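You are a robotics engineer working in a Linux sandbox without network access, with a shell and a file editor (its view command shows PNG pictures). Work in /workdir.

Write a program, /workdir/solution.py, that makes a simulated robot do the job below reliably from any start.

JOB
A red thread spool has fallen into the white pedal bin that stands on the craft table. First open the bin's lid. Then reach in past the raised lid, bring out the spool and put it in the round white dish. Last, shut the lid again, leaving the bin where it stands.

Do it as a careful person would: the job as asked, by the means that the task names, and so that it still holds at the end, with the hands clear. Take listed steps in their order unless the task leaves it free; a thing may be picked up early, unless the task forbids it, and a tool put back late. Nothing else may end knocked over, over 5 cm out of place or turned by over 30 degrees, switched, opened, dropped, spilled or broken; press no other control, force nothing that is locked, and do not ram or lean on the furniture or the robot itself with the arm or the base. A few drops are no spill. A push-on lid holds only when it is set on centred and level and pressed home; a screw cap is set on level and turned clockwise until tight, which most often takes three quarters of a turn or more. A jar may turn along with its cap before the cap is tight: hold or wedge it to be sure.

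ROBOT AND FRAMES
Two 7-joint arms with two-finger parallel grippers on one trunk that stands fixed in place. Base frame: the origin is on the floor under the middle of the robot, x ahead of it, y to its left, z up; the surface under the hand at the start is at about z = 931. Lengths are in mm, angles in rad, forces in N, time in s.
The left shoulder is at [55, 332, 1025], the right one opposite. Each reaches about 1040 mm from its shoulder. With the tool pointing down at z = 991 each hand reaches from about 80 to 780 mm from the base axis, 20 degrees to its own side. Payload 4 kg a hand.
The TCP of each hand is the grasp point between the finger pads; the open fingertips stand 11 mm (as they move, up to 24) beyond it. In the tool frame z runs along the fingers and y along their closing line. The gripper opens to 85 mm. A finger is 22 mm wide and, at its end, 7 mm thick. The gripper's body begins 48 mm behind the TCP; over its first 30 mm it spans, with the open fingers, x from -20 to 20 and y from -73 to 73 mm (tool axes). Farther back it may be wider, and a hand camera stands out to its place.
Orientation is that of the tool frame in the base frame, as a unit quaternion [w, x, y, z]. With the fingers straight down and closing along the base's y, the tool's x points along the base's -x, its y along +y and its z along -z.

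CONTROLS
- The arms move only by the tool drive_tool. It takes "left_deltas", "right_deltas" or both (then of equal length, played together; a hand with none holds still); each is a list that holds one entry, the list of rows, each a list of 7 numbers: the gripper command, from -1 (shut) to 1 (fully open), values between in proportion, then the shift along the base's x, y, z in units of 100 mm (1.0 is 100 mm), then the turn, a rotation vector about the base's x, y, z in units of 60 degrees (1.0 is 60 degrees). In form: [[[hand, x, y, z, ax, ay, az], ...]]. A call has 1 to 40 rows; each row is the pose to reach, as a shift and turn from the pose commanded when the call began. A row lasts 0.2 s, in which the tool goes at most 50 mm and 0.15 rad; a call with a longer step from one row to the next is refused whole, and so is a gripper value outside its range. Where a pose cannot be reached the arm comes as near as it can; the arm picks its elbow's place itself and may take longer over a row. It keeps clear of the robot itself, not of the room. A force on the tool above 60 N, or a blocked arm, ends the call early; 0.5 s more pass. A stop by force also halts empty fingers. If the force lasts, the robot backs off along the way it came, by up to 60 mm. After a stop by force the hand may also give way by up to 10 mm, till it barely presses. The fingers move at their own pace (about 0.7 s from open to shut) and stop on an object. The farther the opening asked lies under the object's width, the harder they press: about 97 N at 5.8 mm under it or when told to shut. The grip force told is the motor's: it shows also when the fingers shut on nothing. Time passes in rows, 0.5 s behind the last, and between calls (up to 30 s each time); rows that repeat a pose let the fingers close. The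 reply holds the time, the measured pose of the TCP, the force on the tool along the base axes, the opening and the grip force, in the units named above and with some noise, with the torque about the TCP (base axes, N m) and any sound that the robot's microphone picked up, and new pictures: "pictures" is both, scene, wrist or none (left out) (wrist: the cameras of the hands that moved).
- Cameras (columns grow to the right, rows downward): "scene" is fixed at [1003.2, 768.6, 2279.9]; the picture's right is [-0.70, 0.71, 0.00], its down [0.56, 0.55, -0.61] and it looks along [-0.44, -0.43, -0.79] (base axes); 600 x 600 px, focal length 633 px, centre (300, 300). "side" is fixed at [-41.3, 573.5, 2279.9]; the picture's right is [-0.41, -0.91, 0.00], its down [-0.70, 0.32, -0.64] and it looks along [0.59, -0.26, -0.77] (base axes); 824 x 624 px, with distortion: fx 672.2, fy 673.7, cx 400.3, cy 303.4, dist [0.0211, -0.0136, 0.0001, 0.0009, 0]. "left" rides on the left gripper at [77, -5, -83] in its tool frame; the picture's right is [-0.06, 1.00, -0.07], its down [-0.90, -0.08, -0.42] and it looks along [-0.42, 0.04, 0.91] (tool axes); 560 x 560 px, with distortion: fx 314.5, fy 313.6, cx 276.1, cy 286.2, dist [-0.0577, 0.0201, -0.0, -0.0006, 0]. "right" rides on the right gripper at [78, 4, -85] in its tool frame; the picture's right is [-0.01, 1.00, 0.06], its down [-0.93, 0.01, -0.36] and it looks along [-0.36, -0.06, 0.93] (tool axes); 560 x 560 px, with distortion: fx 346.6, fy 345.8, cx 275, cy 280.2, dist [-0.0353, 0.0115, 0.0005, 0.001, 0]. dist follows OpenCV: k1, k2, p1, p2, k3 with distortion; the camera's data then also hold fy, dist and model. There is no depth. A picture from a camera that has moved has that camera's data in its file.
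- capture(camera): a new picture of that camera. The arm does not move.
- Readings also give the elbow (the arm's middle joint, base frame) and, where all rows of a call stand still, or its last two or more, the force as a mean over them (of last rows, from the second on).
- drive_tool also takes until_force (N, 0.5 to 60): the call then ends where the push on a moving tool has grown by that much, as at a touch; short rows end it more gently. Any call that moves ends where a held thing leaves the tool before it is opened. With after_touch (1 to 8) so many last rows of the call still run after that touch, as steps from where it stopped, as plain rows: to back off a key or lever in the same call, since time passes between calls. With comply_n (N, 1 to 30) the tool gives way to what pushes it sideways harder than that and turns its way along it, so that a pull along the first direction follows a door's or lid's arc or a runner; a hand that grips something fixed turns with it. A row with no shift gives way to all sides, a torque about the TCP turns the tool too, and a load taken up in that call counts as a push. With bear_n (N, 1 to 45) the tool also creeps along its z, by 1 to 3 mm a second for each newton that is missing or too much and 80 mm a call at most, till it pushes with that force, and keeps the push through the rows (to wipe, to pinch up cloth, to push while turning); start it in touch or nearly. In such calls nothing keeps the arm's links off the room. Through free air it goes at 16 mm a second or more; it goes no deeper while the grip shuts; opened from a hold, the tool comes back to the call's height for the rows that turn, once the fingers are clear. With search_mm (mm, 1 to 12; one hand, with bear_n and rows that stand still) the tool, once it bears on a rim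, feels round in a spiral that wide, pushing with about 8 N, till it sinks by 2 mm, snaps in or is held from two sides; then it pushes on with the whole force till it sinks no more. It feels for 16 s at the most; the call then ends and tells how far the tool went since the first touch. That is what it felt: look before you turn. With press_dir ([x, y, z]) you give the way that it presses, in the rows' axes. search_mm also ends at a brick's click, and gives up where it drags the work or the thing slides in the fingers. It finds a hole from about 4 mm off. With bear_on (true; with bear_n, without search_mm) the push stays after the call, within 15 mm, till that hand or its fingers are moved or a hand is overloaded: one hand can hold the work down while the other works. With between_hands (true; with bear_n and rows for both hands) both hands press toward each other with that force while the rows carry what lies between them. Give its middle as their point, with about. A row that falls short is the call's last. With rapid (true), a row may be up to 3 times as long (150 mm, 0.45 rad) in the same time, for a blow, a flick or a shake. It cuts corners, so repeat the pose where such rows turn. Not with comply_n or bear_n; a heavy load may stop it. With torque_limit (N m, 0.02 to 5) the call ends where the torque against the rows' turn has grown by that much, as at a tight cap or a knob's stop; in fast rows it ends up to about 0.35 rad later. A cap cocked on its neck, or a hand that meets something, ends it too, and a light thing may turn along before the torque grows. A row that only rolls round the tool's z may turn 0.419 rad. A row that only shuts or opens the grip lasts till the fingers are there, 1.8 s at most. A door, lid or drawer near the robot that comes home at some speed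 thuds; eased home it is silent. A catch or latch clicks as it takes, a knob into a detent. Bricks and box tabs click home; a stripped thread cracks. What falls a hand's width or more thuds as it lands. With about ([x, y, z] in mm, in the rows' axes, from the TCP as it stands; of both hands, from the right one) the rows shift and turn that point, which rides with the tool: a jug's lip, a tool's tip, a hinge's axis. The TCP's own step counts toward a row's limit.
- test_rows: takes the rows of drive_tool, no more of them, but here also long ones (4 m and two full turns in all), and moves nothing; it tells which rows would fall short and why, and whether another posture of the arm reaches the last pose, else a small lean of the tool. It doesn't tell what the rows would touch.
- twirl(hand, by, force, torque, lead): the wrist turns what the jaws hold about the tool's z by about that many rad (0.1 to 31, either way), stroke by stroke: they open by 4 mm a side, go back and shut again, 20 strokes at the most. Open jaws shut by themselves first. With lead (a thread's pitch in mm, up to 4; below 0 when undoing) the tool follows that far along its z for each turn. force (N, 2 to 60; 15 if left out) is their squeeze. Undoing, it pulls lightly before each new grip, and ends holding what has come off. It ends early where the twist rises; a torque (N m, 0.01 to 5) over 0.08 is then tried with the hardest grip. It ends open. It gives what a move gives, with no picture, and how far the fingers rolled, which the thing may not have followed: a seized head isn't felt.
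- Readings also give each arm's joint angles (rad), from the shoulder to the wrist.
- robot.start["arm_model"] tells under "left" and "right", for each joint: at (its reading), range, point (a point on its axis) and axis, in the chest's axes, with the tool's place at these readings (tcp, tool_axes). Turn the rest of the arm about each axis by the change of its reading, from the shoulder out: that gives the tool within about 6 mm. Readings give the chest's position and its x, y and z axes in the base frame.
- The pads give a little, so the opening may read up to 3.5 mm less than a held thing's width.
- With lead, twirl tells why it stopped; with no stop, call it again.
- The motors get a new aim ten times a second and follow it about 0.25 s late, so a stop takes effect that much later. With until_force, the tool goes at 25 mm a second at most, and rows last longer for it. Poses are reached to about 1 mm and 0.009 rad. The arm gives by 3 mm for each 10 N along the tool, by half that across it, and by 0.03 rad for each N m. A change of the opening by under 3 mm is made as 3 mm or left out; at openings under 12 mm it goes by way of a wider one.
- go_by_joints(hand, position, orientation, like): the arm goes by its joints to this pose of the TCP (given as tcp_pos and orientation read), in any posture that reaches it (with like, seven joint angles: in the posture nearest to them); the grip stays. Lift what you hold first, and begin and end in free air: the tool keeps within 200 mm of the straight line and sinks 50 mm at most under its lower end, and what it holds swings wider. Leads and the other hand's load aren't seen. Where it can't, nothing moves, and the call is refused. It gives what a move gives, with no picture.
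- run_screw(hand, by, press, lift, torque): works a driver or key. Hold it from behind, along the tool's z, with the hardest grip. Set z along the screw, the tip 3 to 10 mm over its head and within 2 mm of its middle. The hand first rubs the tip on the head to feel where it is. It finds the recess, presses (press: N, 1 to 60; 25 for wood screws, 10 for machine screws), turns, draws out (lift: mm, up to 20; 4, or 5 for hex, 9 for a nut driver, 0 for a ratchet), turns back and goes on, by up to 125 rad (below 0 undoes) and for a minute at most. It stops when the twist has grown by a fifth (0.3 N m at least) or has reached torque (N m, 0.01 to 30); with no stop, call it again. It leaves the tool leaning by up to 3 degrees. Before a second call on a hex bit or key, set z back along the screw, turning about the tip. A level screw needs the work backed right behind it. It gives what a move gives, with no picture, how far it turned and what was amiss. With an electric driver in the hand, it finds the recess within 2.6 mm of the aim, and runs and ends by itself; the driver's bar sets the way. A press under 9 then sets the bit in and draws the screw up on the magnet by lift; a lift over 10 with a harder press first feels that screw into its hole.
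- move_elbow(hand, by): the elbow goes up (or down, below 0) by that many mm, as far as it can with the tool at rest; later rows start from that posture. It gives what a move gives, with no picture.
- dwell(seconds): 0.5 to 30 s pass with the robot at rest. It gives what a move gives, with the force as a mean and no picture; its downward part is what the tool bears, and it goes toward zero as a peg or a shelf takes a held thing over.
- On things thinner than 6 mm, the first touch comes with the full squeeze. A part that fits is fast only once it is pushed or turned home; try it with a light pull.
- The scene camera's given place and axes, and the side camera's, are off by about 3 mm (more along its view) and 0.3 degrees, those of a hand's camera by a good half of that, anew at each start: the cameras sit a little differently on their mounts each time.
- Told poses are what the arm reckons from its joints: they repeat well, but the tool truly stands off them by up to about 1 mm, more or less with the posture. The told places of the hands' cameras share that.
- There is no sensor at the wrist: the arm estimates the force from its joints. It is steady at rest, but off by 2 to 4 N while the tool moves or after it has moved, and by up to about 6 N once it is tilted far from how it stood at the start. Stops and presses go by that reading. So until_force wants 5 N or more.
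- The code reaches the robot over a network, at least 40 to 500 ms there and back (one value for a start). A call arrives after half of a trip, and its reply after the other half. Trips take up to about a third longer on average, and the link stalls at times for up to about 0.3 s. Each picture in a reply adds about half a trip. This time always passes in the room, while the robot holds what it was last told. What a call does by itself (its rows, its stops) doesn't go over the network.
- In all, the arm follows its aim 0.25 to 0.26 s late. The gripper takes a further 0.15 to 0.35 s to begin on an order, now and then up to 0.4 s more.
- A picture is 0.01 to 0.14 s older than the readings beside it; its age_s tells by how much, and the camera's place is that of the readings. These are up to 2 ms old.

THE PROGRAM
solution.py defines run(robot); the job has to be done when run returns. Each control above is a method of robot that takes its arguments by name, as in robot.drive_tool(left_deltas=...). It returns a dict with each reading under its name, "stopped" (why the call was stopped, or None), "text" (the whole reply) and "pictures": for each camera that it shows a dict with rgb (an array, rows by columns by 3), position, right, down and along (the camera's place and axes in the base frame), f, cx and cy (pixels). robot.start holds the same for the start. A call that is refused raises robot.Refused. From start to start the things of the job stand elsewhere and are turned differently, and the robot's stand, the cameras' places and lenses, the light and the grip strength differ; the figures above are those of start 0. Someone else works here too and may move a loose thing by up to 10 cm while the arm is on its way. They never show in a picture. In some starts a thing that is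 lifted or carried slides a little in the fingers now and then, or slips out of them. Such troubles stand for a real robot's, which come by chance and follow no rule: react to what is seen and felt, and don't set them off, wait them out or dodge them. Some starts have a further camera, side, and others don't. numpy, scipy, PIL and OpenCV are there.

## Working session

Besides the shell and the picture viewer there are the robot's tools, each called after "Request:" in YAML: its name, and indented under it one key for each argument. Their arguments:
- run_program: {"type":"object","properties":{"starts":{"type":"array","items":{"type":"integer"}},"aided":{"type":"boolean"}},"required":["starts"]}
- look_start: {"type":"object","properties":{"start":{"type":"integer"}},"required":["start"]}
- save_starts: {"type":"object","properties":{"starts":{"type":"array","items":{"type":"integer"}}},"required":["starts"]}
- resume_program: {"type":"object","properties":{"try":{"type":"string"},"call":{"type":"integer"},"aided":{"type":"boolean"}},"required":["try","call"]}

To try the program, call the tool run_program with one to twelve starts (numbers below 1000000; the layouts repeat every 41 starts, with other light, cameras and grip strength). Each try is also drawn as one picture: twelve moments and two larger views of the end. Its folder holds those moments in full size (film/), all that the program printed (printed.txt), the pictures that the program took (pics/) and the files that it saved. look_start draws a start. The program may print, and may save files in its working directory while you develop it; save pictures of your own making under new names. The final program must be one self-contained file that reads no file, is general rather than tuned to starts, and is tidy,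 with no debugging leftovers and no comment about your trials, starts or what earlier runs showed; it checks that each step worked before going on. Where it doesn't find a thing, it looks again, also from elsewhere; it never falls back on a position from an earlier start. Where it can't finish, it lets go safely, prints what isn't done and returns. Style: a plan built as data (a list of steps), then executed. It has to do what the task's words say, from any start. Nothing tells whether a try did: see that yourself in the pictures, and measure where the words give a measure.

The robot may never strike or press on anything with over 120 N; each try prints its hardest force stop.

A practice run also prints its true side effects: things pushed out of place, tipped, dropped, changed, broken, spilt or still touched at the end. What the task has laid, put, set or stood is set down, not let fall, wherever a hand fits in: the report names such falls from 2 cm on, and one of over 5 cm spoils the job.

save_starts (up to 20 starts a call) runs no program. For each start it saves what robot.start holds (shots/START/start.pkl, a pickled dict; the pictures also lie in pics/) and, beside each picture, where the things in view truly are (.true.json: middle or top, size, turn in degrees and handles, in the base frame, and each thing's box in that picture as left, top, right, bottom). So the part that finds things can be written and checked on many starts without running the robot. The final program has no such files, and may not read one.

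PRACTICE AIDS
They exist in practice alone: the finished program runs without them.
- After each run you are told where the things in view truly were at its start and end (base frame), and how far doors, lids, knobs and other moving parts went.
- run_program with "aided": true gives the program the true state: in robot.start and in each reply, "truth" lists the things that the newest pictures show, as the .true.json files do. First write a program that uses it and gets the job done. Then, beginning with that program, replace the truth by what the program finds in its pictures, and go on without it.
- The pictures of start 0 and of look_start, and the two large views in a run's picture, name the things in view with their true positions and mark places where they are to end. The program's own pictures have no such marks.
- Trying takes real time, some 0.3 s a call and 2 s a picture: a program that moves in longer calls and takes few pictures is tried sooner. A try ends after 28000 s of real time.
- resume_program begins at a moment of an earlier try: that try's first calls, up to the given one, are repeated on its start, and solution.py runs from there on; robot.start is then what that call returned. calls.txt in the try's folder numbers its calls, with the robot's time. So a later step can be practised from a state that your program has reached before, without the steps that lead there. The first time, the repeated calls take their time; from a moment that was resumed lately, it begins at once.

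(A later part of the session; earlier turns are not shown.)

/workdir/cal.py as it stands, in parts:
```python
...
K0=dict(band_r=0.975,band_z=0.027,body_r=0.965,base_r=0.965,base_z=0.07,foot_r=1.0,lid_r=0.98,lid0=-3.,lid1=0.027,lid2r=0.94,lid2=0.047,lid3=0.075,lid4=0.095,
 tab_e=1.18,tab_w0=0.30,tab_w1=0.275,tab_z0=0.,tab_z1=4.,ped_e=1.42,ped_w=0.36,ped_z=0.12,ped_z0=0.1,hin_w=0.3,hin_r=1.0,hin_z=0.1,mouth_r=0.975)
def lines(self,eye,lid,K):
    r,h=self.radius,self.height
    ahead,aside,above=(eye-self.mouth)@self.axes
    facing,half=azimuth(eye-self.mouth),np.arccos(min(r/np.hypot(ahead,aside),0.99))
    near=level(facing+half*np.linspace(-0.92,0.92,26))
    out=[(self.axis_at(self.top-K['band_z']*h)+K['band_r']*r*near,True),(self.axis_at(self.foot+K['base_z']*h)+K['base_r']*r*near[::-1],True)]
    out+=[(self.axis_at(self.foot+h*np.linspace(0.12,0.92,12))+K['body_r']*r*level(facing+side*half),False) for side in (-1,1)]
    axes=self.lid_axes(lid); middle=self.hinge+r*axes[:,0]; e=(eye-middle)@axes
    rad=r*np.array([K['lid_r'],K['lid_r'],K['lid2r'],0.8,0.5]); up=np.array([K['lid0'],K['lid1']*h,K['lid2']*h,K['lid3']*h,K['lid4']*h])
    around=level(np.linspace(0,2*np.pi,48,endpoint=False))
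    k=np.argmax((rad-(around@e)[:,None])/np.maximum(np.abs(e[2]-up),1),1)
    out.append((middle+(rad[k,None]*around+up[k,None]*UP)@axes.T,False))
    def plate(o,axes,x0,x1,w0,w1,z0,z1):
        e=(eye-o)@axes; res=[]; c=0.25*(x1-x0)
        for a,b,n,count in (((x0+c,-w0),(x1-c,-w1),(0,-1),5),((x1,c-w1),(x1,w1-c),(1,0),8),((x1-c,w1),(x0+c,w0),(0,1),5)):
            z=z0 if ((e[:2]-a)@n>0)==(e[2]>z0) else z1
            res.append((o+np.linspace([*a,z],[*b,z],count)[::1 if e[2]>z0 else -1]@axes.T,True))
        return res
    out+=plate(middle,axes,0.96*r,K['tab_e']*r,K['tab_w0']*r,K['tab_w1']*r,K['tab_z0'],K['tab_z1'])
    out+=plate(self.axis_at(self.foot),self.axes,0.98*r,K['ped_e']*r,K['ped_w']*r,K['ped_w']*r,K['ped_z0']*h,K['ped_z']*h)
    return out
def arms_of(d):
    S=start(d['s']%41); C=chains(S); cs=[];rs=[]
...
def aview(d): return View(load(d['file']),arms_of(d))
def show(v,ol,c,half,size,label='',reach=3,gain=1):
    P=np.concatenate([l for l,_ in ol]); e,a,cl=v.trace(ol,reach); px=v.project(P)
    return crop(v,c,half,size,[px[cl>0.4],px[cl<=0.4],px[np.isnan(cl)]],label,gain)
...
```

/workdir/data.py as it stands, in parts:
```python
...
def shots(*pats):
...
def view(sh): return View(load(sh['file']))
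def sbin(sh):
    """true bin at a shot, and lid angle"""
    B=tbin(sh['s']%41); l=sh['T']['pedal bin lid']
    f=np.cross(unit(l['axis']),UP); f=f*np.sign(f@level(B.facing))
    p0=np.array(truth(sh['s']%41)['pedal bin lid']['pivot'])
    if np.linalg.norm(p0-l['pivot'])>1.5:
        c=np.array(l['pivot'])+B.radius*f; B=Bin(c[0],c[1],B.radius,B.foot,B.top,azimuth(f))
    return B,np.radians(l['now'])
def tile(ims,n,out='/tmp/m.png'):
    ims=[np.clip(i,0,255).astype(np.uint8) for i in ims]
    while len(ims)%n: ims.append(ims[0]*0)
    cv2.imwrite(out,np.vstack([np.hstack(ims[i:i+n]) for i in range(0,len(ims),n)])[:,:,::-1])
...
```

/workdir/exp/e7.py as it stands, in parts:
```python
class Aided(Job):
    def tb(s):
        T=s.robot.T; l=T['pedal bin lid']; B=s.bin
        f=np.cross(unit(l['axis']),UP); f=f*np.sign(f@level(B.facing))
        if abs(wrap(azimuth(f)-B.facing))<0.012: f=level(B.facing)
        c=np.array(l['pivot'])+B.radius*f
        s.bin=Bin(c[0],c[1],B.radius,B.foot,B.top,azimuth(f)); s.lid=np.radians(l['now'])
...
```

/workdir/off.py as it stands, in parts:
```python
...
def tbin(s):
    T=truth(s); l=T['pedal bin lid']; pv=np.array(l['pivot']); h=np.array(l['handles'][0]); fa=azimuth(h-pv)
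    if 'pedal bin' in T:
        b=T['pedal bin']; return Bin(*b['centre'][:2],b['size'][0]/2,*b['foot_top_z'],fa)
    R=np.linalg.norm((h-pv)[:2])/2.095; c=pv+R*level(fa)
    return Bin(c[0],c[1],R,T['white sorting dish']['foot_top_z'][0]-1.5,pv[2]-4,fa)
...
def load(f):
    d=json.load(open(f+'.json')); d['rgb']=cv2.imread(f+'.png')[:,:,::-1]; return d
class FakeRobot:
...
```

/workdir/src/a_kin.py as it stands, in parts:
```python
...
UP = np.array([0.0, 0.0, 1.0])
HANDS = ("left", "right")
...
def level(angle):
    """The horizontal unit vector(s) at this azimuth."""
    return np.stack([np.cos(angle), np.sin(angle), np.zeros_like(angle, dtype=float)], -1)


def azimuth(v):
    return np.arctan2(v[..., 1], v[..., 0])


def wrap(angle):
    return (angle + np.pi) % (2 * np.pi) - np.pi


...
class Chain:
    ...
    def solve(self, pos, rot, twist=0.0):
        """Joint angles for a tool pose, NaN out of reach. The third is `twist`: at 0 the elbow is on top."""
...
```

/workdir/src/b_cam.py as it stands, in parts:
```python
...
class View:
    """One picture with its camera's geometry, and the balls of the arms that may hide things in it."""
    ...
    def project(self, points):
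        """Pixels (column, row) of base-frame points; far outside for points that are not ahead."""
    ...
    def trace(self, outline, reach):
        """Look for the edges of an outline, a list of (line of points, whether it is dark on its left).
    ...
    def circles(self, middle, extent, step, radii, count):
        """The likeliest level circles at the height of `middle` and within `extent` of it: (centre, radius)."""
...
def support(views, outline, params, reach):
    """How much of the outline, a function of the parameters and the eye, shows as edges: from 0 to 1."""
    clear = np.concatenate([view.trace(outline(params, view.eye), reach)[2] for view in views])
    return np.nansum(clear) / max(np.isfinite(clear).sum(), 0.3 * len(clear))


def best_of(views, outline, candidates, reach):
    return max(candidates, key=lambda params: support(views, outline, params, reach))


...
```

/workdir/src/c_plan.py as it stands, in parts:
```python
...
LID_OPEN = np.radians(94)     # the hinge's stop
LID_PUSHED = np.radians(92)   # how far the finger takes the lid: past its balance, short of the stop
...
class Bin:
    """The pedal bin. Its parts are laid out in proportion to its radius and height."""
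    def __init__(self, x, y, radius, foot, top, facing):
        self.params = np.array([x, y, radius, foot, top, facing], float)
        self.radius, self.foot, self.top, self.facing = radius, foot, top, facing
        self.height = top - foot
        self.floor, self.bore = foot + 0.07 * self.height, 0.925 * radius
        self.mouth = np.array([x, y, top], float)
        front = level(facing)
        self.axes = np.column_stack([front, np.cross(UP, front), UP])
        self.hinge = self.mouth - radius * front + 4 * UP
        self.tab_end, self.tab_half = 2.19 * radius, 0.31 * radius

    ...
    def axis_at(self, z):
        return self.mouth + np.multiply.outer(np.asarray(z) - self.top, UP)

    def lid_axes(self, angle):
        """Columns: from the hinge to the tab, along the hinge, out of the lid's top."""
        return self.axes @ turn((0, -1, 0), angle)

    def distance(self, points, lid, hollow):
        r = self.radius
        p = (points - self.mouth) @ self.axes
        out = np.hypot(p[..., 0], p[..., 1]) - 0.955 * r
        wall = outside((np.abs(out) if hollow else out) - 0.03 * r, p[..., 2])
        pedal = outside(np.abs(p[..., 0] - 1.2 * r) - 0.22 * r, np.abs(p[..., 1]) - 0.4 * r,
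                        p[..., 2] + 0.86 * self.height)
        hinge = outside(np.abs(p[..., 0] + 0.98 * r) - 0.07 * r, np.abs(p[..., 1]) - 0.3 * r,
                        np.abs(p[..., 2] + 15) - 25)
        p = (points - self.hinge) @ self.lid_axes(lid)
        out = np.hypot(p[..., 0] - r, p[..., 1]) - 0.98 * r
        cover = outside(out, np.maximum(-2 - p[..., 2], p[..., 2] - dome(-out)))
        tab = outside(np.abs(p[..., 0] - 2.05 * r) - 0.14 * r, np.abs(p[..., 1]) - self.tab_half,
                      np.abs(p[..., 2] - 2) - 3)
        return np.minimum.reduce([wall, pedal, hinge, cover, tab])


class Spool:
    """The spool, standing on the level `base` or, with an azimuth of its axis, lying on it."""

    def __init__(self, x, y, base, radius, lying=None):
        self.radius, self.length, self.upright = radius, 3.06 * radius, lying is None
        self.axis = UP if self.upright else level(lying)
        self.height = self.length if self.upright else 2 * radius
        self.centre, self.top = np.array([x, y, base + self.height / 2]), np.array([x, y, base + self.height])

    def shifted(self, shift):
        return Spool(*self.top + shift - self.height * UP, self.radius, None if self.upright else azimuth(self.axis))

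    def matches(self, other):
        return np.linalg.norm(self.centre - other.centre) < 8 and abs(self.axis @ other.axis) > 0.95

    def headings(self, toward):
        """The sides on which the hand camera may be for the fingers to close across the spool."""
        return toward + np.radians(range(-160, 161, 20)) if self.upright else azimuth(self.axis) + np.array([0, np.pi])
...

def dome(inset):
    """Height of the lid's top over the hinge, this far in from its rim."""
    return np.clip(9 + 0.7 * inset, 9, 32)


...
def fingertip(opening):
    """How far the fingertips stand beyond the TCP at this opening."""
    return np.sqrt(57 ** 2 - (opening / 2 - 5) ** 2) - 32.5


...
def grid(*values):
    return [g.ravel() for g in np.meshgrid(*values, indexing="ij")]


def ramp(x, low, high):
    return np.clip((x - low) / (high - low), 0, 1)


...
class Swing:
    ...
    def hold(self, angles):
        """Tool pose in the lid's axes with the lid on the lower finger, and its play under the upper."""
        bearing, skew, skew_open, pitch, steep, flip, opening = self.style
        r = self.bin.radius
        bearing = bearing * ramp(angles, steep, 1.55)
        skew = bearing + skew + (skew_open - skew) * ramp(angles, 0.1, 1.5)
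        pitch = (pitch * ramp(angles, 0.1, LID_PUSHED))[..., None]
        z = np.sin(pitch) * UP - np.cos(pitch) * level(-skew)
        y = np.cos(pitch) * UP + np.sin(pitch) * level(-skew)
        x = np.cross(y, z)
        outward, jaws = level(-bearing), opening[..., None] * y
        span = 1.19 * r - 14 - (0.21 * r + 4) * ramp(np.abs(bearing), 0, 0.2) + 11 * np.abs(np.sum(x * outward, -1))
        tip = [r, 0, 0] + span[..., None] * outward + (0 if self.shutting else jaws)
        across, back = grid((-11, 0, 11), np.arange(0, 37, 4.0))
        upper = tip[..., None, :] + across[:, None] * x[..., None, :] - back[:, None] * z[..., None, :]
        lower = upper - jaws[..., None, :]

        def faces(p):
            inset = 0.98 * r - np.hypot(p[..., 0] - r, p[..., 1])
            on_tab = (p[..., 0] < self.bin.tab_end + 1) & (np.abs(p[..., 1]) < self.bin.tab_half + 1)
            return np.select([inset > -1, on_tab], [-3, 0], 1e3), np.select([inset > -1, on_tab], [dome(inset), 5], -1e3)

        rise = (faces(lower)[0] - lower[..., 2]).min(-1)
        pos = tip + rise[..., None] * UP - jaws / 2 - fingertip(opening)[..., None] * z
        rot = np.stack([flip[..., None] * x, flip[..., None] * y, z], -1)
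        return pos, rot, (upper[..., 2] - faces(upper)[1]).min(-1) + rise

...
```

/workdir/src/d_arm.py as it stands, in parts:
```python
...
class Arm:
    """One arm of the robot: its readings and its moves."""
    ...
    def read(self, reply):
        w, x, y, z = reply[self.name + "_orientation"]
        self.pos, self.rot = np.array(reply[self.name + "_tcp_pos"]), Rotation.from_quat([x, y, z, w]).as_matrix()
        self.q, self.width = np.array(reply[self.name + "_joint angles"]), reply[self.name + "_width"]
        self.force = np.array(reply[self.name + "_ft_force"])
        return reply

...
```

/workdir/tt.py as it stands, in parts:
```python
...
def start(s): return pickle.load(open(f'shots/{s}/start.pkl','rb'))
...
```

View /tmp/m.png

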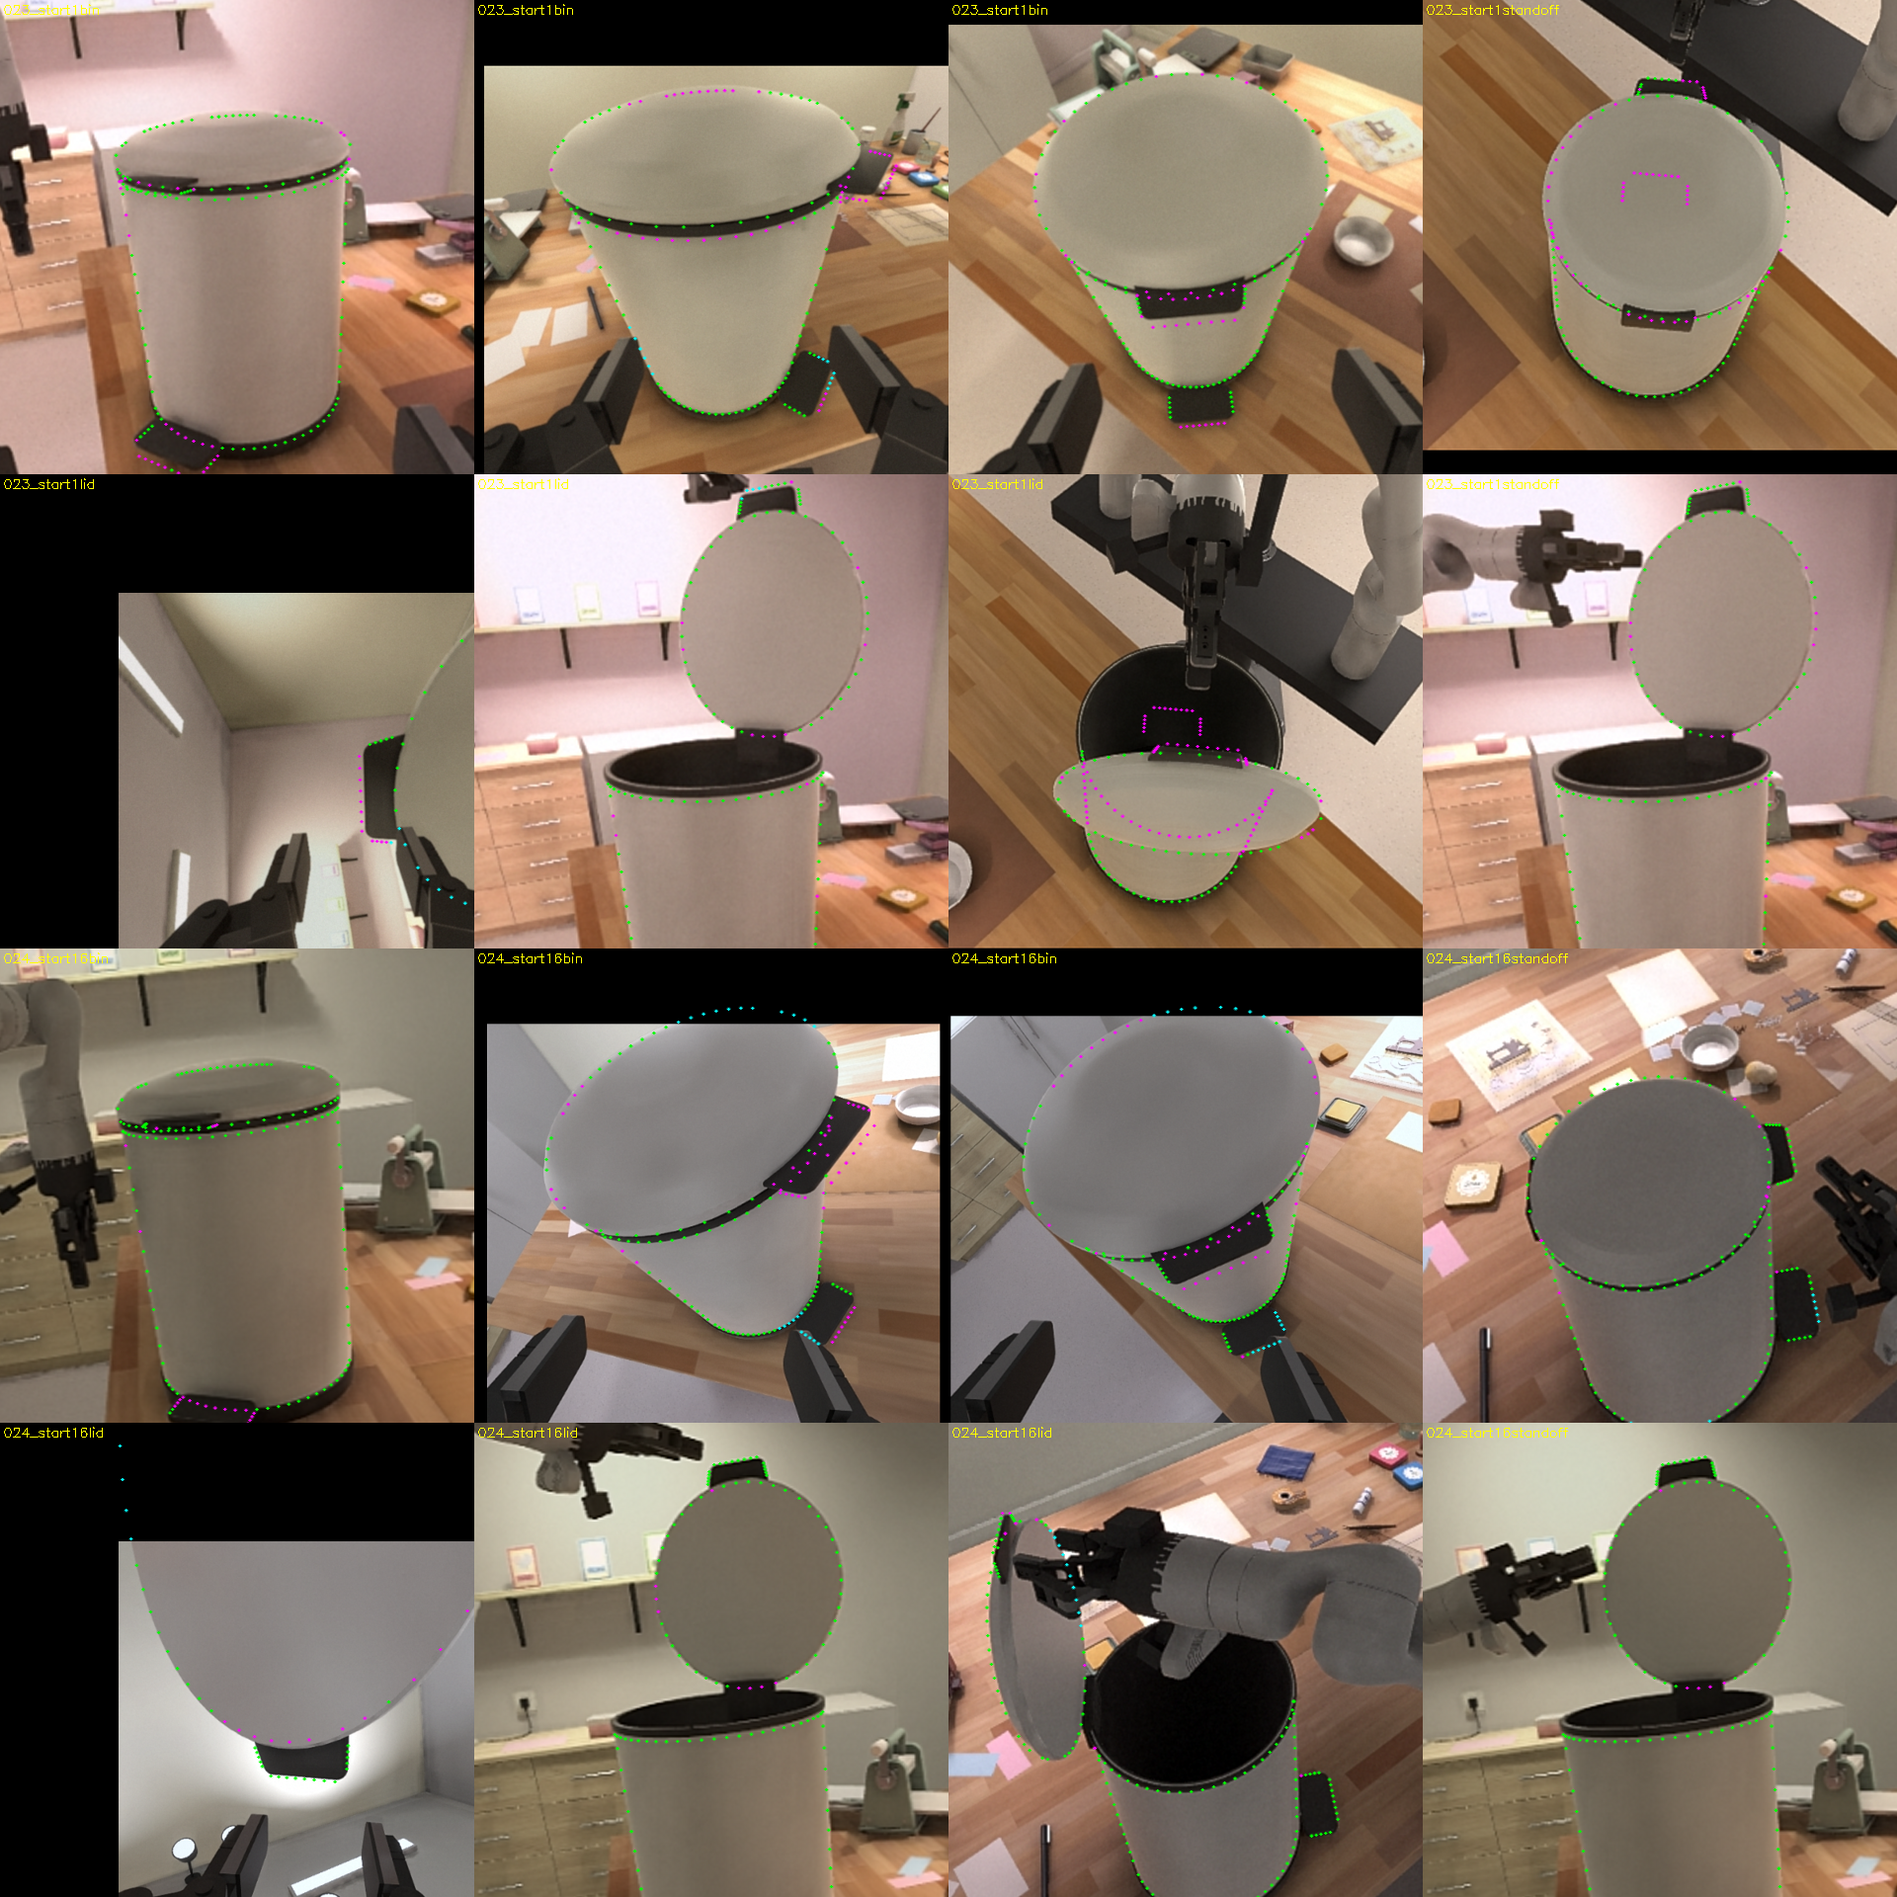

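```bash
cd /workdir && python3 - <<'E'
c=open('cal.py').read()
c=c.replace("    return out\ndef arms_of","    if lid>0.5: out.append((self.mouth+K['mouth_r']*r*level(facing+np.pi+(np.pi-half)*np.linspace(-1,1,30)),True))\n    return out\ndef arms_of")
c+='''
def calibrate(items,K,sig,reaches=(7,5,3,2,2,2),doubt=1.0):
    """items: (view, fn(K)->outline)"""
    K=dict(K); K1=dict(K); names=list(sig); S=np.array([sig[n] for n in names]); sh=np.zeros((len(items),3))
    for reach in reaches:
        x0=np.array([K[n]-K1[n] for n in names])/S; H=2*np.eye(len(names)); g=2*x0; keep=[]; tot=[]
        for i,(v,fn) in enumerate(items):
            ol=fn(K); P=np.concatenate([l for l,_ in ol]); db=doubt*(0.5+0.004*np.linalg.norm(v.eye-P[0]))
            e,a,cl=v.trace([(l+db*sh[i],k) for l,k in ol],reach); cl=np.nan_to_num(cl)
            f=lambda P,s: np.sum((v.project(P+db*s)-e)*a,-1)
            m=f(P,sh[i]); Js=np.column_stack([(f(P,sh[i]+1e-3*u)-m)/1e-3 for u in np.eye(3)])
            Jk=np.column_stack([(f(np.concatenate([l for l,_ in fn({**K,n:K[n]+1e-6*sig[n]})]),sh[i])-m)/1e-6 for n in names]); Jk[np.abs(Jk)>200]=0
            st=np.zeros(3)
            for sc in (1,.6,.4):
                w=cl/(1+((m+Js@st)/(sc*reach))**2)**2; A=(Js.T*w)@Js+2*np.eye(3); b=(Js.T*w)@m+2*sh[i]; st=-np.linalg.solve(A,b)
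            Bm=(Js.T*w)@Jk; H+=(Jk.T*w)@Jk-Bm.T@np.linalg.solve(A,Bm); g=g+(Jk.T*w)@m-Bm.T@np.linalg.solve(A,b); keep.append((A,b,Bm)); tot.append(np.abs(m+Js@st)[cl>.3])
        dx=-np.linalg.solve(H,g)
        for n,d in zip(names,dx*S): K[n]+=d
        for i,(A,b,Bm) in enumerate(keep): sh[i]-=np.linalg.solve(A,b+Bm@dx)
    print('median miss',np.median(np.concatenate(tot)).round(2),'shift rms',sh.std(0),'mean',sh.mean(0))
    return {k:round(float(x),4) for k,x in K.items()}
'''
open('cal.py','w').write(c)
E
cat > t1.py <<'E'
from cal import *
D=[d for d in shots('023*','024*') if d['tag'] in('bin','lid','standoff') and d['s']<41]
items=[]
for d in D:
    v=aview(d); B,l=sbin(d)
    if np.linalg.norm(B.mouth-tbin(d['s']).mouth)<2: v.slopes; items.append((v,lambda K,B=B,l=l,v=v: lines(B,v.eye,l,K),B))
print(len(items))
sig={k:(3. if k in('lid0','tab_z0','tab_z1') else 0.02) for k in K0 if not k.startswith(('hin','foot'))}
K={**K0,'band_z':0.02,'tab_z0':2,'tab_z1':5,'ped_z0':.115,'ped_z':.13,'tab_e':1.17}
K=calibrate([i[:2] for i in items],K,sig); print(K)
for name,sel in (('small',lambda B:B.height<345),('big',lambda B:B.height>=345)):
    print(name,calibrate([i[:2] for i in items if sel(i[2])],K,sig,(5,3,2,2)))
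E
time python3 t1.py
```

```text
285
median miss 0.27 shift rms [0.73 0.87 0.77] mean [0.06 0.05 0.19]
{'band_r': 0.9883, 'band_z': 0.02, 'body_r': 0.977, 'base_r': 0.9729, 'base_z': 0.0739, 'foot_r': 1.0, 'lid_r': 0.992, 'lid0': -1.5165, 'lid1': 0.0255, 'lid2r': 0.9007, 'lid2': 0.0567, 'lid3': 0.0754, 'lid4': 0.1019, 'tab_e': 1.1531, 'tab_w0': 0.2961, 'tab_w1': 0.2769, 'tab_z0': 2.4585, 'tab_z1': 6.0024, 'ped_e': 1.3892, 'ped_w': 0.3731, 'ped_z': 0.1217, 'ped_z0': 0.1018, 'hin_w': 0.3, 'hin_r': 1.0, 'hin_z': 0.1, 'mouth_r': 0.9602}
median miss 0.26 shift rms [0.77 0.81 0.79] mean [0.22 0.01 0.26]
small {'band_r': 0.9855, 'band_z': 0.0209, 'body_r': 0.9763, 'base_r': 0.9733, 'base_z': 0.0771, 'foot_r': 1.0, 'lid_r': 0.9919, 'lid0': -1.5838, 'lid1': 0.0248, 'lid2r': 0.8829, 'lid2': 0.0603, 'lid3': 0.074, 'lid4': 0.1042, 'tab_e': 1.1513, 'tab_w0': 0.2944, 'tab_w1': 0.2758, 'tab_z0': 2.0941, 'tab_z1': 5.6107, 'ped_e': 1.3881, 'ped_w': 0.3763, 'ped_z': 0.1242, 'ped_z0': 0.105, 'hin_w': 0.3, 'hin_r': 1.0, 'hin_z': 0.1, 'mouth_r': 0.952}
median miss 0.27 shift rms [0.66 0.84 0.63] mean [-0.06  0.1   0.19]
big {'band_r': 0.9887, 'band_z': 0.0197, 'body_r': 0.9774, 'base_r': 0.9724, 'base_z': 0.0716, 'foot_r': 1.0, 'lid_r': 0.9925, 'lid0': -1.3344, 'lid1': 0.0255, 'lid2r': 0.8835, 'lid2': 0.0618, 'lid3': 0.0755, 'lid4': 0.1041, 'tab_e': 1.1546, 'tab_w0': 0.2969, 'tab_w1': 0.2775, 'tab_z0': 2.9872, 'tab_z1': 6.3656, 'ped_e': 1.3899, 'ped_w': 0.3727, 'ped_z': 0.1194, 'ped_z0': 0.1002, 'hin_w': 0.3, 'hin_r': 1.0, 'hin_z': 0.1, 'mouth_r': 0.9544}
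real	0m28.406s
user	0m25.369s
sys	0m2.765s
```

```bash
cd /workdir && python3 - <<'E'
p=open('src/c_plan.py').read()
p=p.replace("self.tab_end, self.tab_half = 2.19 * radius, 0.31 * radius","self.tab_end, self.tab_half = 2.16 * radius, 0.3 * radius")
p=p.replace("span = 1.19 * r - 14 - (0.21 * r + 4) * ramp(","span = 1.06 * r - (0.07 * r + 18) * ramp(")
p=p.replace('''        return np.minimum.reduce([wall, pedal, hinge, cover, tab])
''','''        return np.minimum.reduce([wall, pedal, hinge, cover, tab])

    def outline(self, eye, lid):
        """The edges seen from outside: of the dark bands, the sides, the mouth, the lid, its tab and the pedal."""
        r, h = self.radius, self.height
        toward, half = azimuth(eye - self.mouth), np.arccos(min(r / np.hypot(*(eye - self.mouth)[:2]), 0.99))
        near = level(toward + half * np.linspace(-0.92, 0.92, 26))
        far = level(toward + np.pi + (np.pi - half) * np.linspace(-1, 1, 30))
        lines = [(self.axis_at(self.top - 7) + 0.988 * r * near, True),
                 (self.axis_at(self.foot + 25.5) + 0.973 * r * near[::-1], True),
                 (self.mouth + (0.96 if lid > 0.5 else np.nan) * r * far, True)]
        lines += [(self.axis_at(self.foot + h * np.linspace(0.12, 0.92, 12)) + 0.977 * r * level(toward + side), False)
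                  for side in (-half, half)]
        axes = self.lid_axes(lid)
        middle = self.hinge + r * axes[:, 0]
        lines.append(silhouette(eye, middle, axes, r * np.array([0.992, 0.992, 0.9, 0.8, 0.5]),
                                h * np.array([-0.004, 0.0255, 0.057, 0.075, 0.102])))
        lines += dark_plate(eye, middle, axes, 0.96 * r, 1.153 * r, 0.287 * r, 2.5, 6.0)
        return lines + dark_plate(eye, self.axis_at(self.foot), self.axes, r, 1.39 * r, 0.373 * r, 0.102 * h, 0.122 * h)
''')
p=p.replace('''def dome(inset):''','''def silhouette(eye, origin, axes, radii, heights, count=48):
    """The outline of a convex body that is round about the third of these axes."""
    eye = (eye - origin) @ axes
    around = level(np.linspace(0, 2 * np.pi, count, endpoint=False))
    outmost = np.argmax((radii - (around @ eye)[:, None]) / np.maximum(np.abs(eye[2] - heights), 1), 1)
    return origin + (radii[outmost, None] * around + heights[outmost, None] * UP) @ axes.T, False


def dark_plate(eye, origin, axes, root, end, half, bottom, top):
    """The three free edges of a dark plate that sticks out along the first of these axes."""
    eye = (eye - origin) @ axes
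    corner, above, lines = (end - root) / 4, eye[2] > bottom, []
    for a, b, faced, count in (((root + corner, -half), (end - corner, -half), eye[1] < -half, 5),
                               ((end, corner - half), (end, half - corner), eye[0] > end, 8),
                               ((end - corner, half), (root + corner, half), eye[1] > half, 5)):
        z = bottom if faced == above else top
        lines.append((origin + np.linspace([*a, z], [*b, z], count)[::1 if above else -1] @ axes.T, True))
    return lines


def dome(inset):''')
open('src/c_plan.py','w').write(p)
open('src/c_see.py','w').write('''

# ---------------------------------------------------------------- finding things

def bin_outline(params, eye):
    return Bin(*params[:6]).outline(eye, params[6])


def varied(params, index, values):
    """Copies of the parameters with those at `index` set to each of the values."""
    copies = np.tile(params, (len(values), 1))
    copies[:, index] = values
    return copies


def guess_bin(view):
    """The shut bin as one picture shows it, at the distance where it has a bin's usual size; and its support."""
    guesses = []
    drop = 0.45 * (view.eye[2] - 100)
    middle = np.array([600, 0, view.eye[2] - drop])
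    for centre, radius in view.circles(middle, (550, 1050), 3.5, np.geomspace(80, 190, 36), 5):
        x, y, z = view.eye + (centre - view.eye) * 125 / radius
        params = np.array([x, y, 125, z - 350, z - 9, azimuth(-centre), 0])
        params = best_of([view], bin_outline, varied(params, 3, z - np.arange(280, 420, 8)), 8)
        guesses.append(fit([view], bin_outline, params, [15, 15, 0, 25, 25, 0, 0], (10, 5, 2)))
    best = best_of([view], bin_outline, guesses, 3)
    return Bin(*best[:6]), support([view], bin_outline, best, 3)


def survey_bin(views, guess):
    """The shut bin's size and place, from a guess that fits the first of the views; and its support."""
    origin = np.array([*views[0].eye[:2], 0, *views[0].eye[[2, 2]]])
    params = np.append(guess.params, 0)
    sizes = origin + np.outer(np.arange(95, 160, 0.7) / guess.radius, params[:5] - origin)
    params = best_of(views[1:], bin_outline, varied(params, slice(5), sizes), 8)
    params = fit(views, bin_outline, params, [10, 10, 4, 0, 10, 0, 0], (10, 4))
    params = best_of(views, bin_outline, varied(params, 3, params[4] - params[2] * np.arange(2.1, 3.4, 0.04)), 5)
    params = best_of(views, bin_outline, varied(params, 5, np.radians(range(-180, 180, 3))), 5)
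    params = fit(views, bin_outline, params, [10, 10, 4, 10, 10, 0.1, 0])
    return Bin(*params[:6]), support(views, bin_outline, params, 5)


def track_bin(views, known, lid, shift):
    """The bin, up to `shift` mm from where it was, and its lid's angle; and their support."""
    params = np.append(known.params, lid)
    for extent, step in ((shift, 16), (8, 8)):
        offsets = np.column_stack(grid(*[np.arange(-extent, extent + 1, step)] * 2))
        params = best_of(views, bin_outline, varied(params, slice(2), params[:2] + offsets), 7)
        params = best_of(views, bin_outline, varied(params, 6, np.radians(range(0, 97, 2))), 6)
    params = fit(views, bin_outline, params, [10, 10, 0, 0, 0, 0.1, 0.05])
    return Bin(*params[:6]), np.clip(params[6], 0, LID_OPEN), support(views, bin_outline, params, 5)
''')
E
cat > tb.py <<'E'
from cal import *
import sys
D=shots(*sys.argv[1:])
for r in sorted({d['run'] for d in D}):
    b=[d for d in D if d['run']==r]; B=tbin(b[0]['s']%41); t=time.time()
    sc=View(load(f'runs/{r}/pics/000_scene')); g,s0=guess_bin(sc); V=[sc]+[aview(d) for d in b if d['tag']=='bin']
    f,s1=survey_bin(V[:2],g); f2,s2=survey_bin(V,f)
    e=lambda f,B: np.append((f.params-B.params)[:5],np.degrees(wrap(f.facing-B.facing))).round(1)
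    print(r,'%.2f %.2f %.2f'%(s0,s1,s2),e(f,B),e(f2,B),'%.1fs'%(time.time()-t),end=' ')
    m=[d for d in b if d['tag'] in('lid','standoff')]
    for i in range(0,len(m),3):
        B2,l=sbin(m[i+2]); k,lid,s=track_bin([aview(d) for d in m[i:i+3]],f2,LID_PUSHED*(l>1),0)
        print('| %.0f %.1f %.1f %.2f'%(np.linalg.norm((k.mouth-B2.mouth)[:2]),e(k,B2)[5],np.degrees(lid-l),s),end='')
    print(flush=True)
E
(python3 tb.py '023*' > /tmp/a.txt 2>&1 & python3 tb.py '024*' > /tmp/b.txt 2>&1; wait); cat /tmp/a.txt /tmp/b.txt
```

```text
023_start0 0.68 0.72 0.74 [ 0.8 -3.8  0.7  5.6  1.7  0.6] [-0.   1.3  0.8  6.1  2.4 -0.2] 2.9s | 4 -1.0 0.0 0.65| 5 0.7 0.0 0.70| 4 0.8 0.0 0.66| 5 0.2 0.0 0.69| 3 1.4 0.0 0.62
023_start1 0.64 0.72 0.76 [ 0.6 -0.2 -0.7  6.9  2.6  0.7] [-0.1  0.4 -0.8  4.5  1.7 -0. ] 2.8s | 1 0.7 0.1 0.67| 1 0.1 -0.2 0.67| 3 0.2 -0.4 0.62| 1 0.1 -0.2 0.66| 2 0.6 0.0 0.68
023_start13 0.69 0.74 0.78 [ 1.5  0.3 -0.5  1.8  1.9 -0.1] [ 0.6 -0.  -0.4  1.3  1.2  0.1] 2.7s | 1 -0.1 0.4 0.74| 1 0.2 0.1 0.70| 1 0.3 0.0 0.63| 3 0.4 -0.1 0.70| 1 0.1 0.1 0.75
023_start14 0.66 0.82 0.84 [ 3.1 -2.3  0.3  0.2  2.1  0.8] [ 2.3  1.2 -0.  -0.5  1.2  0.3] 2.6s | 3 0.8 0.0 0.78| 4 -0.1 -0.3 0.71| 2 0.4 -0.4 0.75| 5 -0.1 -0.3 0.70| 3 0.9 0.0 0.77
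023_start18 0.63 0.80 0.75 [ 0.5 -1.2  0.6 -3.  -1.8  0.5] [-0.8 -0.7  0.9  3.1  3.8  0.1] 2.6s | 1 0.4 0.0 0.66| 2 0.2 0.0 0.69| 1 0.0 0.0 0.74| 1 -0.3 -94.0 0.75| 9 0.4 1.2 0.63
023_start2 0.67 0.71 0.68 [ 6.5  3.3  0.1 -1.7  0.3 -0.5] [ 0.2  3.7  0.5 -0.5  1.1 -0.1] 2.7s | 3 -0.4 0.1 0.63| 2 -0.2 -0.3 0.66| 5 -0.7 -0.3 0.61| 3 -0.2 -0.1 0.70| 5 -0.4 0.1 0.68
023_start22 0.65 0.64 0.69 [ 1.   5.7  0.6  4.3  0.2 -1.1] [ 0.2  3.6  1.1  8.7  4.2 -0.5] 2.7s | 4 -1.1 0.2 0.56| 4 -0.4 0.0 0.58| 7 -1.0 0.0 0.54| 5 0.1 -0.0 0.56| 10 -1.6 0.1 0.60
023_start24 0.62 0.73 0.72 [ 1.1 -5.9  0.6  0.7 -1.1 -0. ] [ 1.6  1.4  0.1 -0.3 -1.5  0.1] 2.7s | 5 -0.2 0.2 0.75| 5 -0.0 -0.3 0.69| 1 -0.4 -0.2 0.61| 4 -0.2 -0.0 0.64| 5 -0.3 0.3 0.65
023_start26 0.70 0.77 0.75 [-0.6  1.2  0.2 -1.7 -1.8  0.2] [-3.5  1.3  0.4  1.8  0.8 -0.3] 2.7s | 2 -0.0 0.0 0.66| 2 -0.1 -0.3 0.83
023_start3 0.68 0.79 0.77 [ 1.9 -4.8  0.9 -2.8 -0.9  0.5] [0.9 0.8 0.2 0.4 0.2 0.1] 2.8s | 1 0.5 0.0 0.71| 2 0.3 -0.0 0.79| 1 0.4 -0.1 0.77| 2 0.1 0.0 0.80| 1 0.5 0.0 0.71
023_start5 0.66 0.71 0.79 [ 2.3 -2.4 -0.6  2.7  3.9 -1.1] [-0.8 -0.5  0.3 -0.3  1.7  0.2] 2.8s | 2 -0.5 0.0 0.68| 3 -0.3 0.0 0.73| 1 -0.4 0.1 0.72| 2 0.2 -0.4 0.72| 1 -0.2 0.0 0.68
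023_start9 0.66 0.74 0.78 [ 0.7 -3.2 -0.5 -3.3  0.8 -0.2] [-0.4 -2.7  0.1 -4.  -1.1 -0.3] 2.8s | 3 -0.1 0.0 0.71| 2 0.1 -0.1 0.69| 3 0.2 0.2 0.72| 2 -0.0 -0.2 0.69| 2 -0.2 0.0 0.70
024_start16 0.50 0.69 0.75 [-0.6 -2.2 -0.2  2.9  1.1  0.1] [-0.5  0.3  0.1  3.2  1.1  0.1] 2.9s | 3 -0.4 0.2 0.75| 2 0.2 0.0 0.85| 2 0.0 -0.0 0.85| 1 0.0 0.0 0.82| 3 -0.3 0.1 0.78
024_start18 0.63 0.80 0.76 [ 0.5 -1.5  0.5 -3.2 -1.9  0.3] [-0.9 -0.6  0.9  3.3  3.7 -0. ] 2.9s | 1 0.1 0.0 0.67| 2 0.1 0.0 0.68| 1 -0.0 0.0 0.74| 1 -0.1 -93.3 0.73| 1 -0.1 0.0 0.68
024_start20 0.61 0.73 0.75 [-2.2  3.2 -0.1  2.4  1.9  0.5] [-0.7 -0.3 -0.4  2.2  1.8  0. ] 2.7s | 5 0.2 0.1 0.70| 2 -0.4 -0.4 0.65| 1 -0.1 -0.5 0.60| 1 -0.3 -0.3 0.60| 4 0.2 0.0 0.72
024_start21 0.65 0.75 0.75 [ 0.5  8.2  0.6  0.7  1.1 -0.2] [ 1.4  1.7  0.8  3.2  0.3 -0.2] 2.7s | 4 -0.1 0.4 0.69| 6 0.1 -1.4 0.63| 1 0.3 -0.9 0.49| 6 -0.1 -1.2 0.63| 4 0.2 0.4 0.67
024_start23 0.65 0.76 0.72 [ 1.8  0.6 -0.6  7.   5.2 -0.2] [ 0.4  1.7  0.1 -1.6 -2.2 -0.1] 2.7s | 4 -0.1 0.0 0.59| 3 0.1 -0.1 0.61| 2 0.3 -0.2 0.58| 3 0.2 0.0 0.64| 4 -0.1 0.0 0.61
024_start26 0.70 0.77 0.75 [-0.1  1.   0.4 -1.3 -1.7  0.1] [-3.3  1.5  0.6  1.2  0.7 -0.4] 2.8s | 2 -0.2 0.0 0.68| 2 -0.1 -0.4 0.82| 2 -0.1 -0.3 0.73| 3 -0.4 -0.3 0.79| 1 0.3 0.0 0.66
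024_start54 0.68 0.76 0.76 [0.5 0.6 0.4 2.9 1.4 0.4] [-1.4  2.2  0.7  4.3  2.7 -0.1] 2.8s | 3 0.1 0.0 0.72| 2 -0.4 0.3 0.72| 4 -0.2 0.0 0.64| 3 -0.3 0.0 0.66| 4 0.2 0.0 0.65
024_start63 0.65 0.68 0.72 [-1.5  1.8  0.8  6.3  1.2 -1.3] [-1.5 -1.6  0.6  5.9  2.8  0.2] 2.7s | 1 -0.7 0.0 0.59| 2 0.1 0.0 0.69| 5 0.1 0.0 0.60| 3 0.5 0.0 0.68| 1 -0.5 0.3 0.58
024_start65 0.76 0.76 0.75 [-0.2 -3.9  0.2  6.6  2.6 -0.1] [-2.4  0.8  0.2  1.6 -0.1 -0.4] 2.7s | 2 0.1 0.5 0.76| 3 -0.2 0.0 0.76
024_start8 0.61 0.75 0.79 [ 1.5  2.4 -0.1 -0.   2.4  0.2] [-0.   1.4  0.1 -1.9 -0.6 -0. ] 2.7s | 2 0.1 0.4 0.74| 1 -0.2 0.0 0.68| 2 -0.3 0.0 0.62| 1 -0.1 0.0 0.69| 3 0.2 0.0 0.69
```

```bash
cd /workdir
cat > t1.py <<'E'
from cal import *
D=shots('023*','024*'); R={'pick':[],'obs':[],'scene':[]}
for r in sorted({d['run'] for d in D}):
    b=[d for d in D if d['run']==r][:9]
    for role,cam in (('pick',b[1]['cam']),('obs',b[0]['cam']),('scene','scene')):
        it=[(aview(d),*sbin(b[5 if i<6 else 8])) for i,d in enumerate(b) if d['cam']==cam]
        sg=np.array([3,3,6,.006,.006,.006])*(2 if role=='scene' else 1); x=np.zeros(6)
        def ols(x): return [[(l+(x*sg)[:3]@v.axes+np.cross((x*sg)[3:]@v.axes,l-v.eye),k) for l,k in B.outline(v.eye,a)] for v,B,a in it]
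        for reach in (10,7,4,3,2,2):
            tr=[v.trace(o,reach) for (v,_,_),o in zip(it,ols(x))]; cl=np.nan_to_num(np.concatenate([t[2] for t in tr]))
            f=lambda x:np.concatenate([np.sum((v.project(np.concatenate([l for l,_ in o]))-t[0])*t[1],-1) for (v,_,_),o,t in zip(it,ols(x),tr)])
            m=f(x); J=np.column_stack([(f(x+1e-4*e)-m)/1e-4 for e in np.eye(6)]); st=np.zeros(6)
            for sc in (1,.6,.4):
                W=J.T*cl/(1+((m+J@st)/(sc*reach))**2)**2; st=-np.linalg.solve(W@J+2*np.eye(6),W@m+2*x)
            x+=st
        R[role].append(x*sg*[1,1,1,57.3,57.3,57.3])
for k,v in R.items(): print(k,np.mean(v,0),np.std(v,0))
print(np.array(R['pick']))
E
python3 t1.py
```

```text
pick [-0.68  0.23 -1.68  0.12 -0.06  0.06] [1.38 1.37 3.05 0.17 0.15 0.11]
obs [-0.09 -0.47  1.19  0.05 -0.03 -0.03] [0.52 1.98 2.19 0.13 0.11 0.14]
scene [-0.86 -0.49 -2.48  0.   -0.02  0.06] [1.97 1.55 3.22 0.2  0.21 0.2 ]
[[-1.26  0.46 -2.96  0.37 -0.15  0.05]
 [ 0.03 -1.21  0.45  0.01 -0.09  0.03]
 [ 0.4  -0.77 -0.03  0.02  0.04  0.01]
 [ 0.13 -3.9   0.44 -0.18 -0.22  0.08]
 [ 1.45  0.22 -7.16  0.15 -0.14 -0.07]
 [-1.57 -1.2  -1.97  0.12 -0.27 -0.06]
 [-3.32  1.63 -6.32  0.55 -0.07  0.42]
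 [-0.2  -0.59  3.44  0.15 -0.05 -0.05]
 [-2.76  1.7  -3.33  0.16 -0.16  0.17]
 [-1.85 -0.73  1.15  0.01 -0.04  0.05]
 [-0.45  1.02 -2.95  0.04  0.13 -0.07]
 [ 1.53  1.85  0.12  0.02  0.13  0.16]
 [-0.78  0.81 -2.14  0.22  0.05 -0.09]
 [ 1.5   0.42 -6.95  0.18 -0.17 -0.05]
 [-0.54 -1.   -1.5  -0.11  0.17  0.1 ]
 [-1.6   0.55 -0.72  0.24  0.15  0.14]
 [ 1.07  1.99  4.77  0.07 -0.24  0.11]
 [-2.45  1.86 -3.17  0.18 -0.24  0.11]
 [-1.54 -0.72 -4.44  0.37 -0.07  0.09]
 [ 0.55  0.78 -4.46  0.17  0.24  0.  ]
 [-2.08  0.98 -0.27 -0.03 -0.23  0.21]
 [-1.13  0.87  1.05 -0.1  -0.1   0.08]]
```

```bash
cd /workdir && cat > fc.py <<'E'
from cal import *
F0=dict(tip=0.,inner=0.,thick=7.,xp=11.,xm=-11.,thick2=7.5)
def flines(pos,rot,w,K):
    z=fingertip(w)+K['tip']; y=w/2+K['inner']; out=[]
    for side in (-1,1):
        c=np.array([(K['xp'],y+K['thick2'],z-22),(K['xp'],y+K['thick'],z),(K['xp'],y,z),(K['xm'],y,z),(K['xm'],y,z-32)])*[1,side,1]
        for a,b in zip(c,c[1:]): out.append((pos+np.linspace(a,b,10)[2:-2][::side]@rot.T,True))
    return out
if __name__=='__main__':
    ims=[]; items=[]
    for s in ids():
        S=start(s)
        for h in HANDS:
            a=Arm(FakeRobot(S),h); v=View(S['pictures'][h]); items.append((v,lambda K,a=a: flines(a.pos,a.rot,a.width,K)))
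            if s<3: ims.append(show(v,flines(a.pos,a.rot,a.width,F0),(280,380),170,600,str(s))[120:480])
    tile(ims,2)
    print(calibrate(items,F0,{k:1. for k in F0},(12,8,5,3,2,2),2.5))
E
python3 fc.py
```

```text
median miss 0.24 shift rms [0.54 0.5  0.66] mean [-0.02  0.01  0.01]
{'tip': -0.339, 'inner': -0.5982, 'thick': 8.4322, 'xp': 9.7581, 'xm': -9.301, 'thick2': 13.6885}
```

View /tmp/m.png

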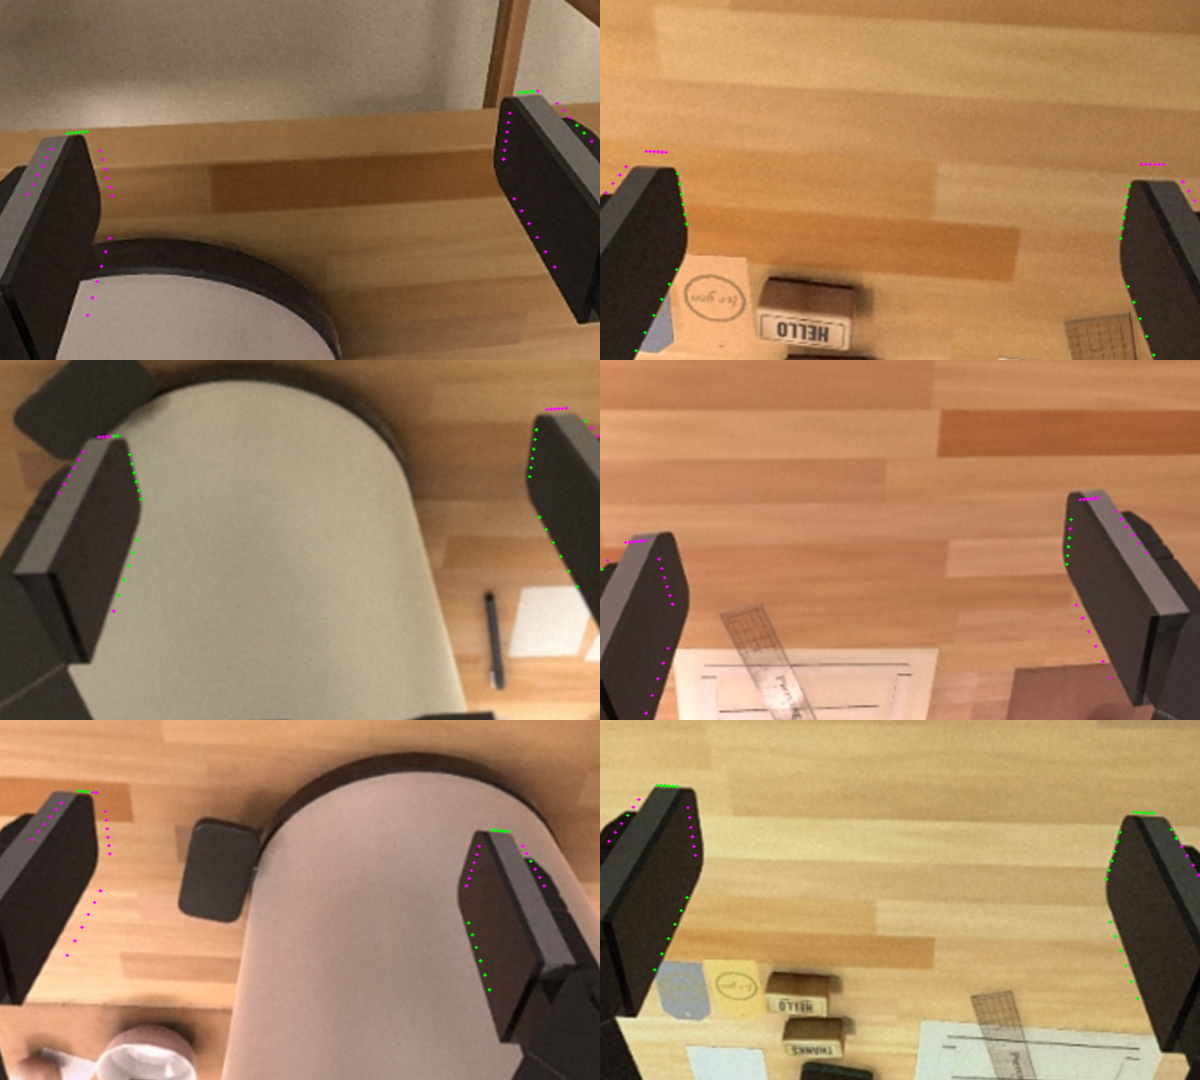

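```bash
cd /workdir && sed -i 's/for a,b in zip(c,c\[1:\]): out/for a,b in zip(c[1:],c[2:]): out/' fc.py && sed -i "s/{k:1. for k in F0}/{k:1. for k in ('tip','inner','xp','xm')}/" fc.py && python3 fc.py
```

```text
median miss 0.24 shift rms [0.54 0.53 0.75] mean [-0.    0.03  0.  ]
{'tip': -0.1274, 'inner': -0.4394, 'thick': 7.0, 'xp': 9.5881, 'xm': -9.4801, 'thick2': 7.5}
```

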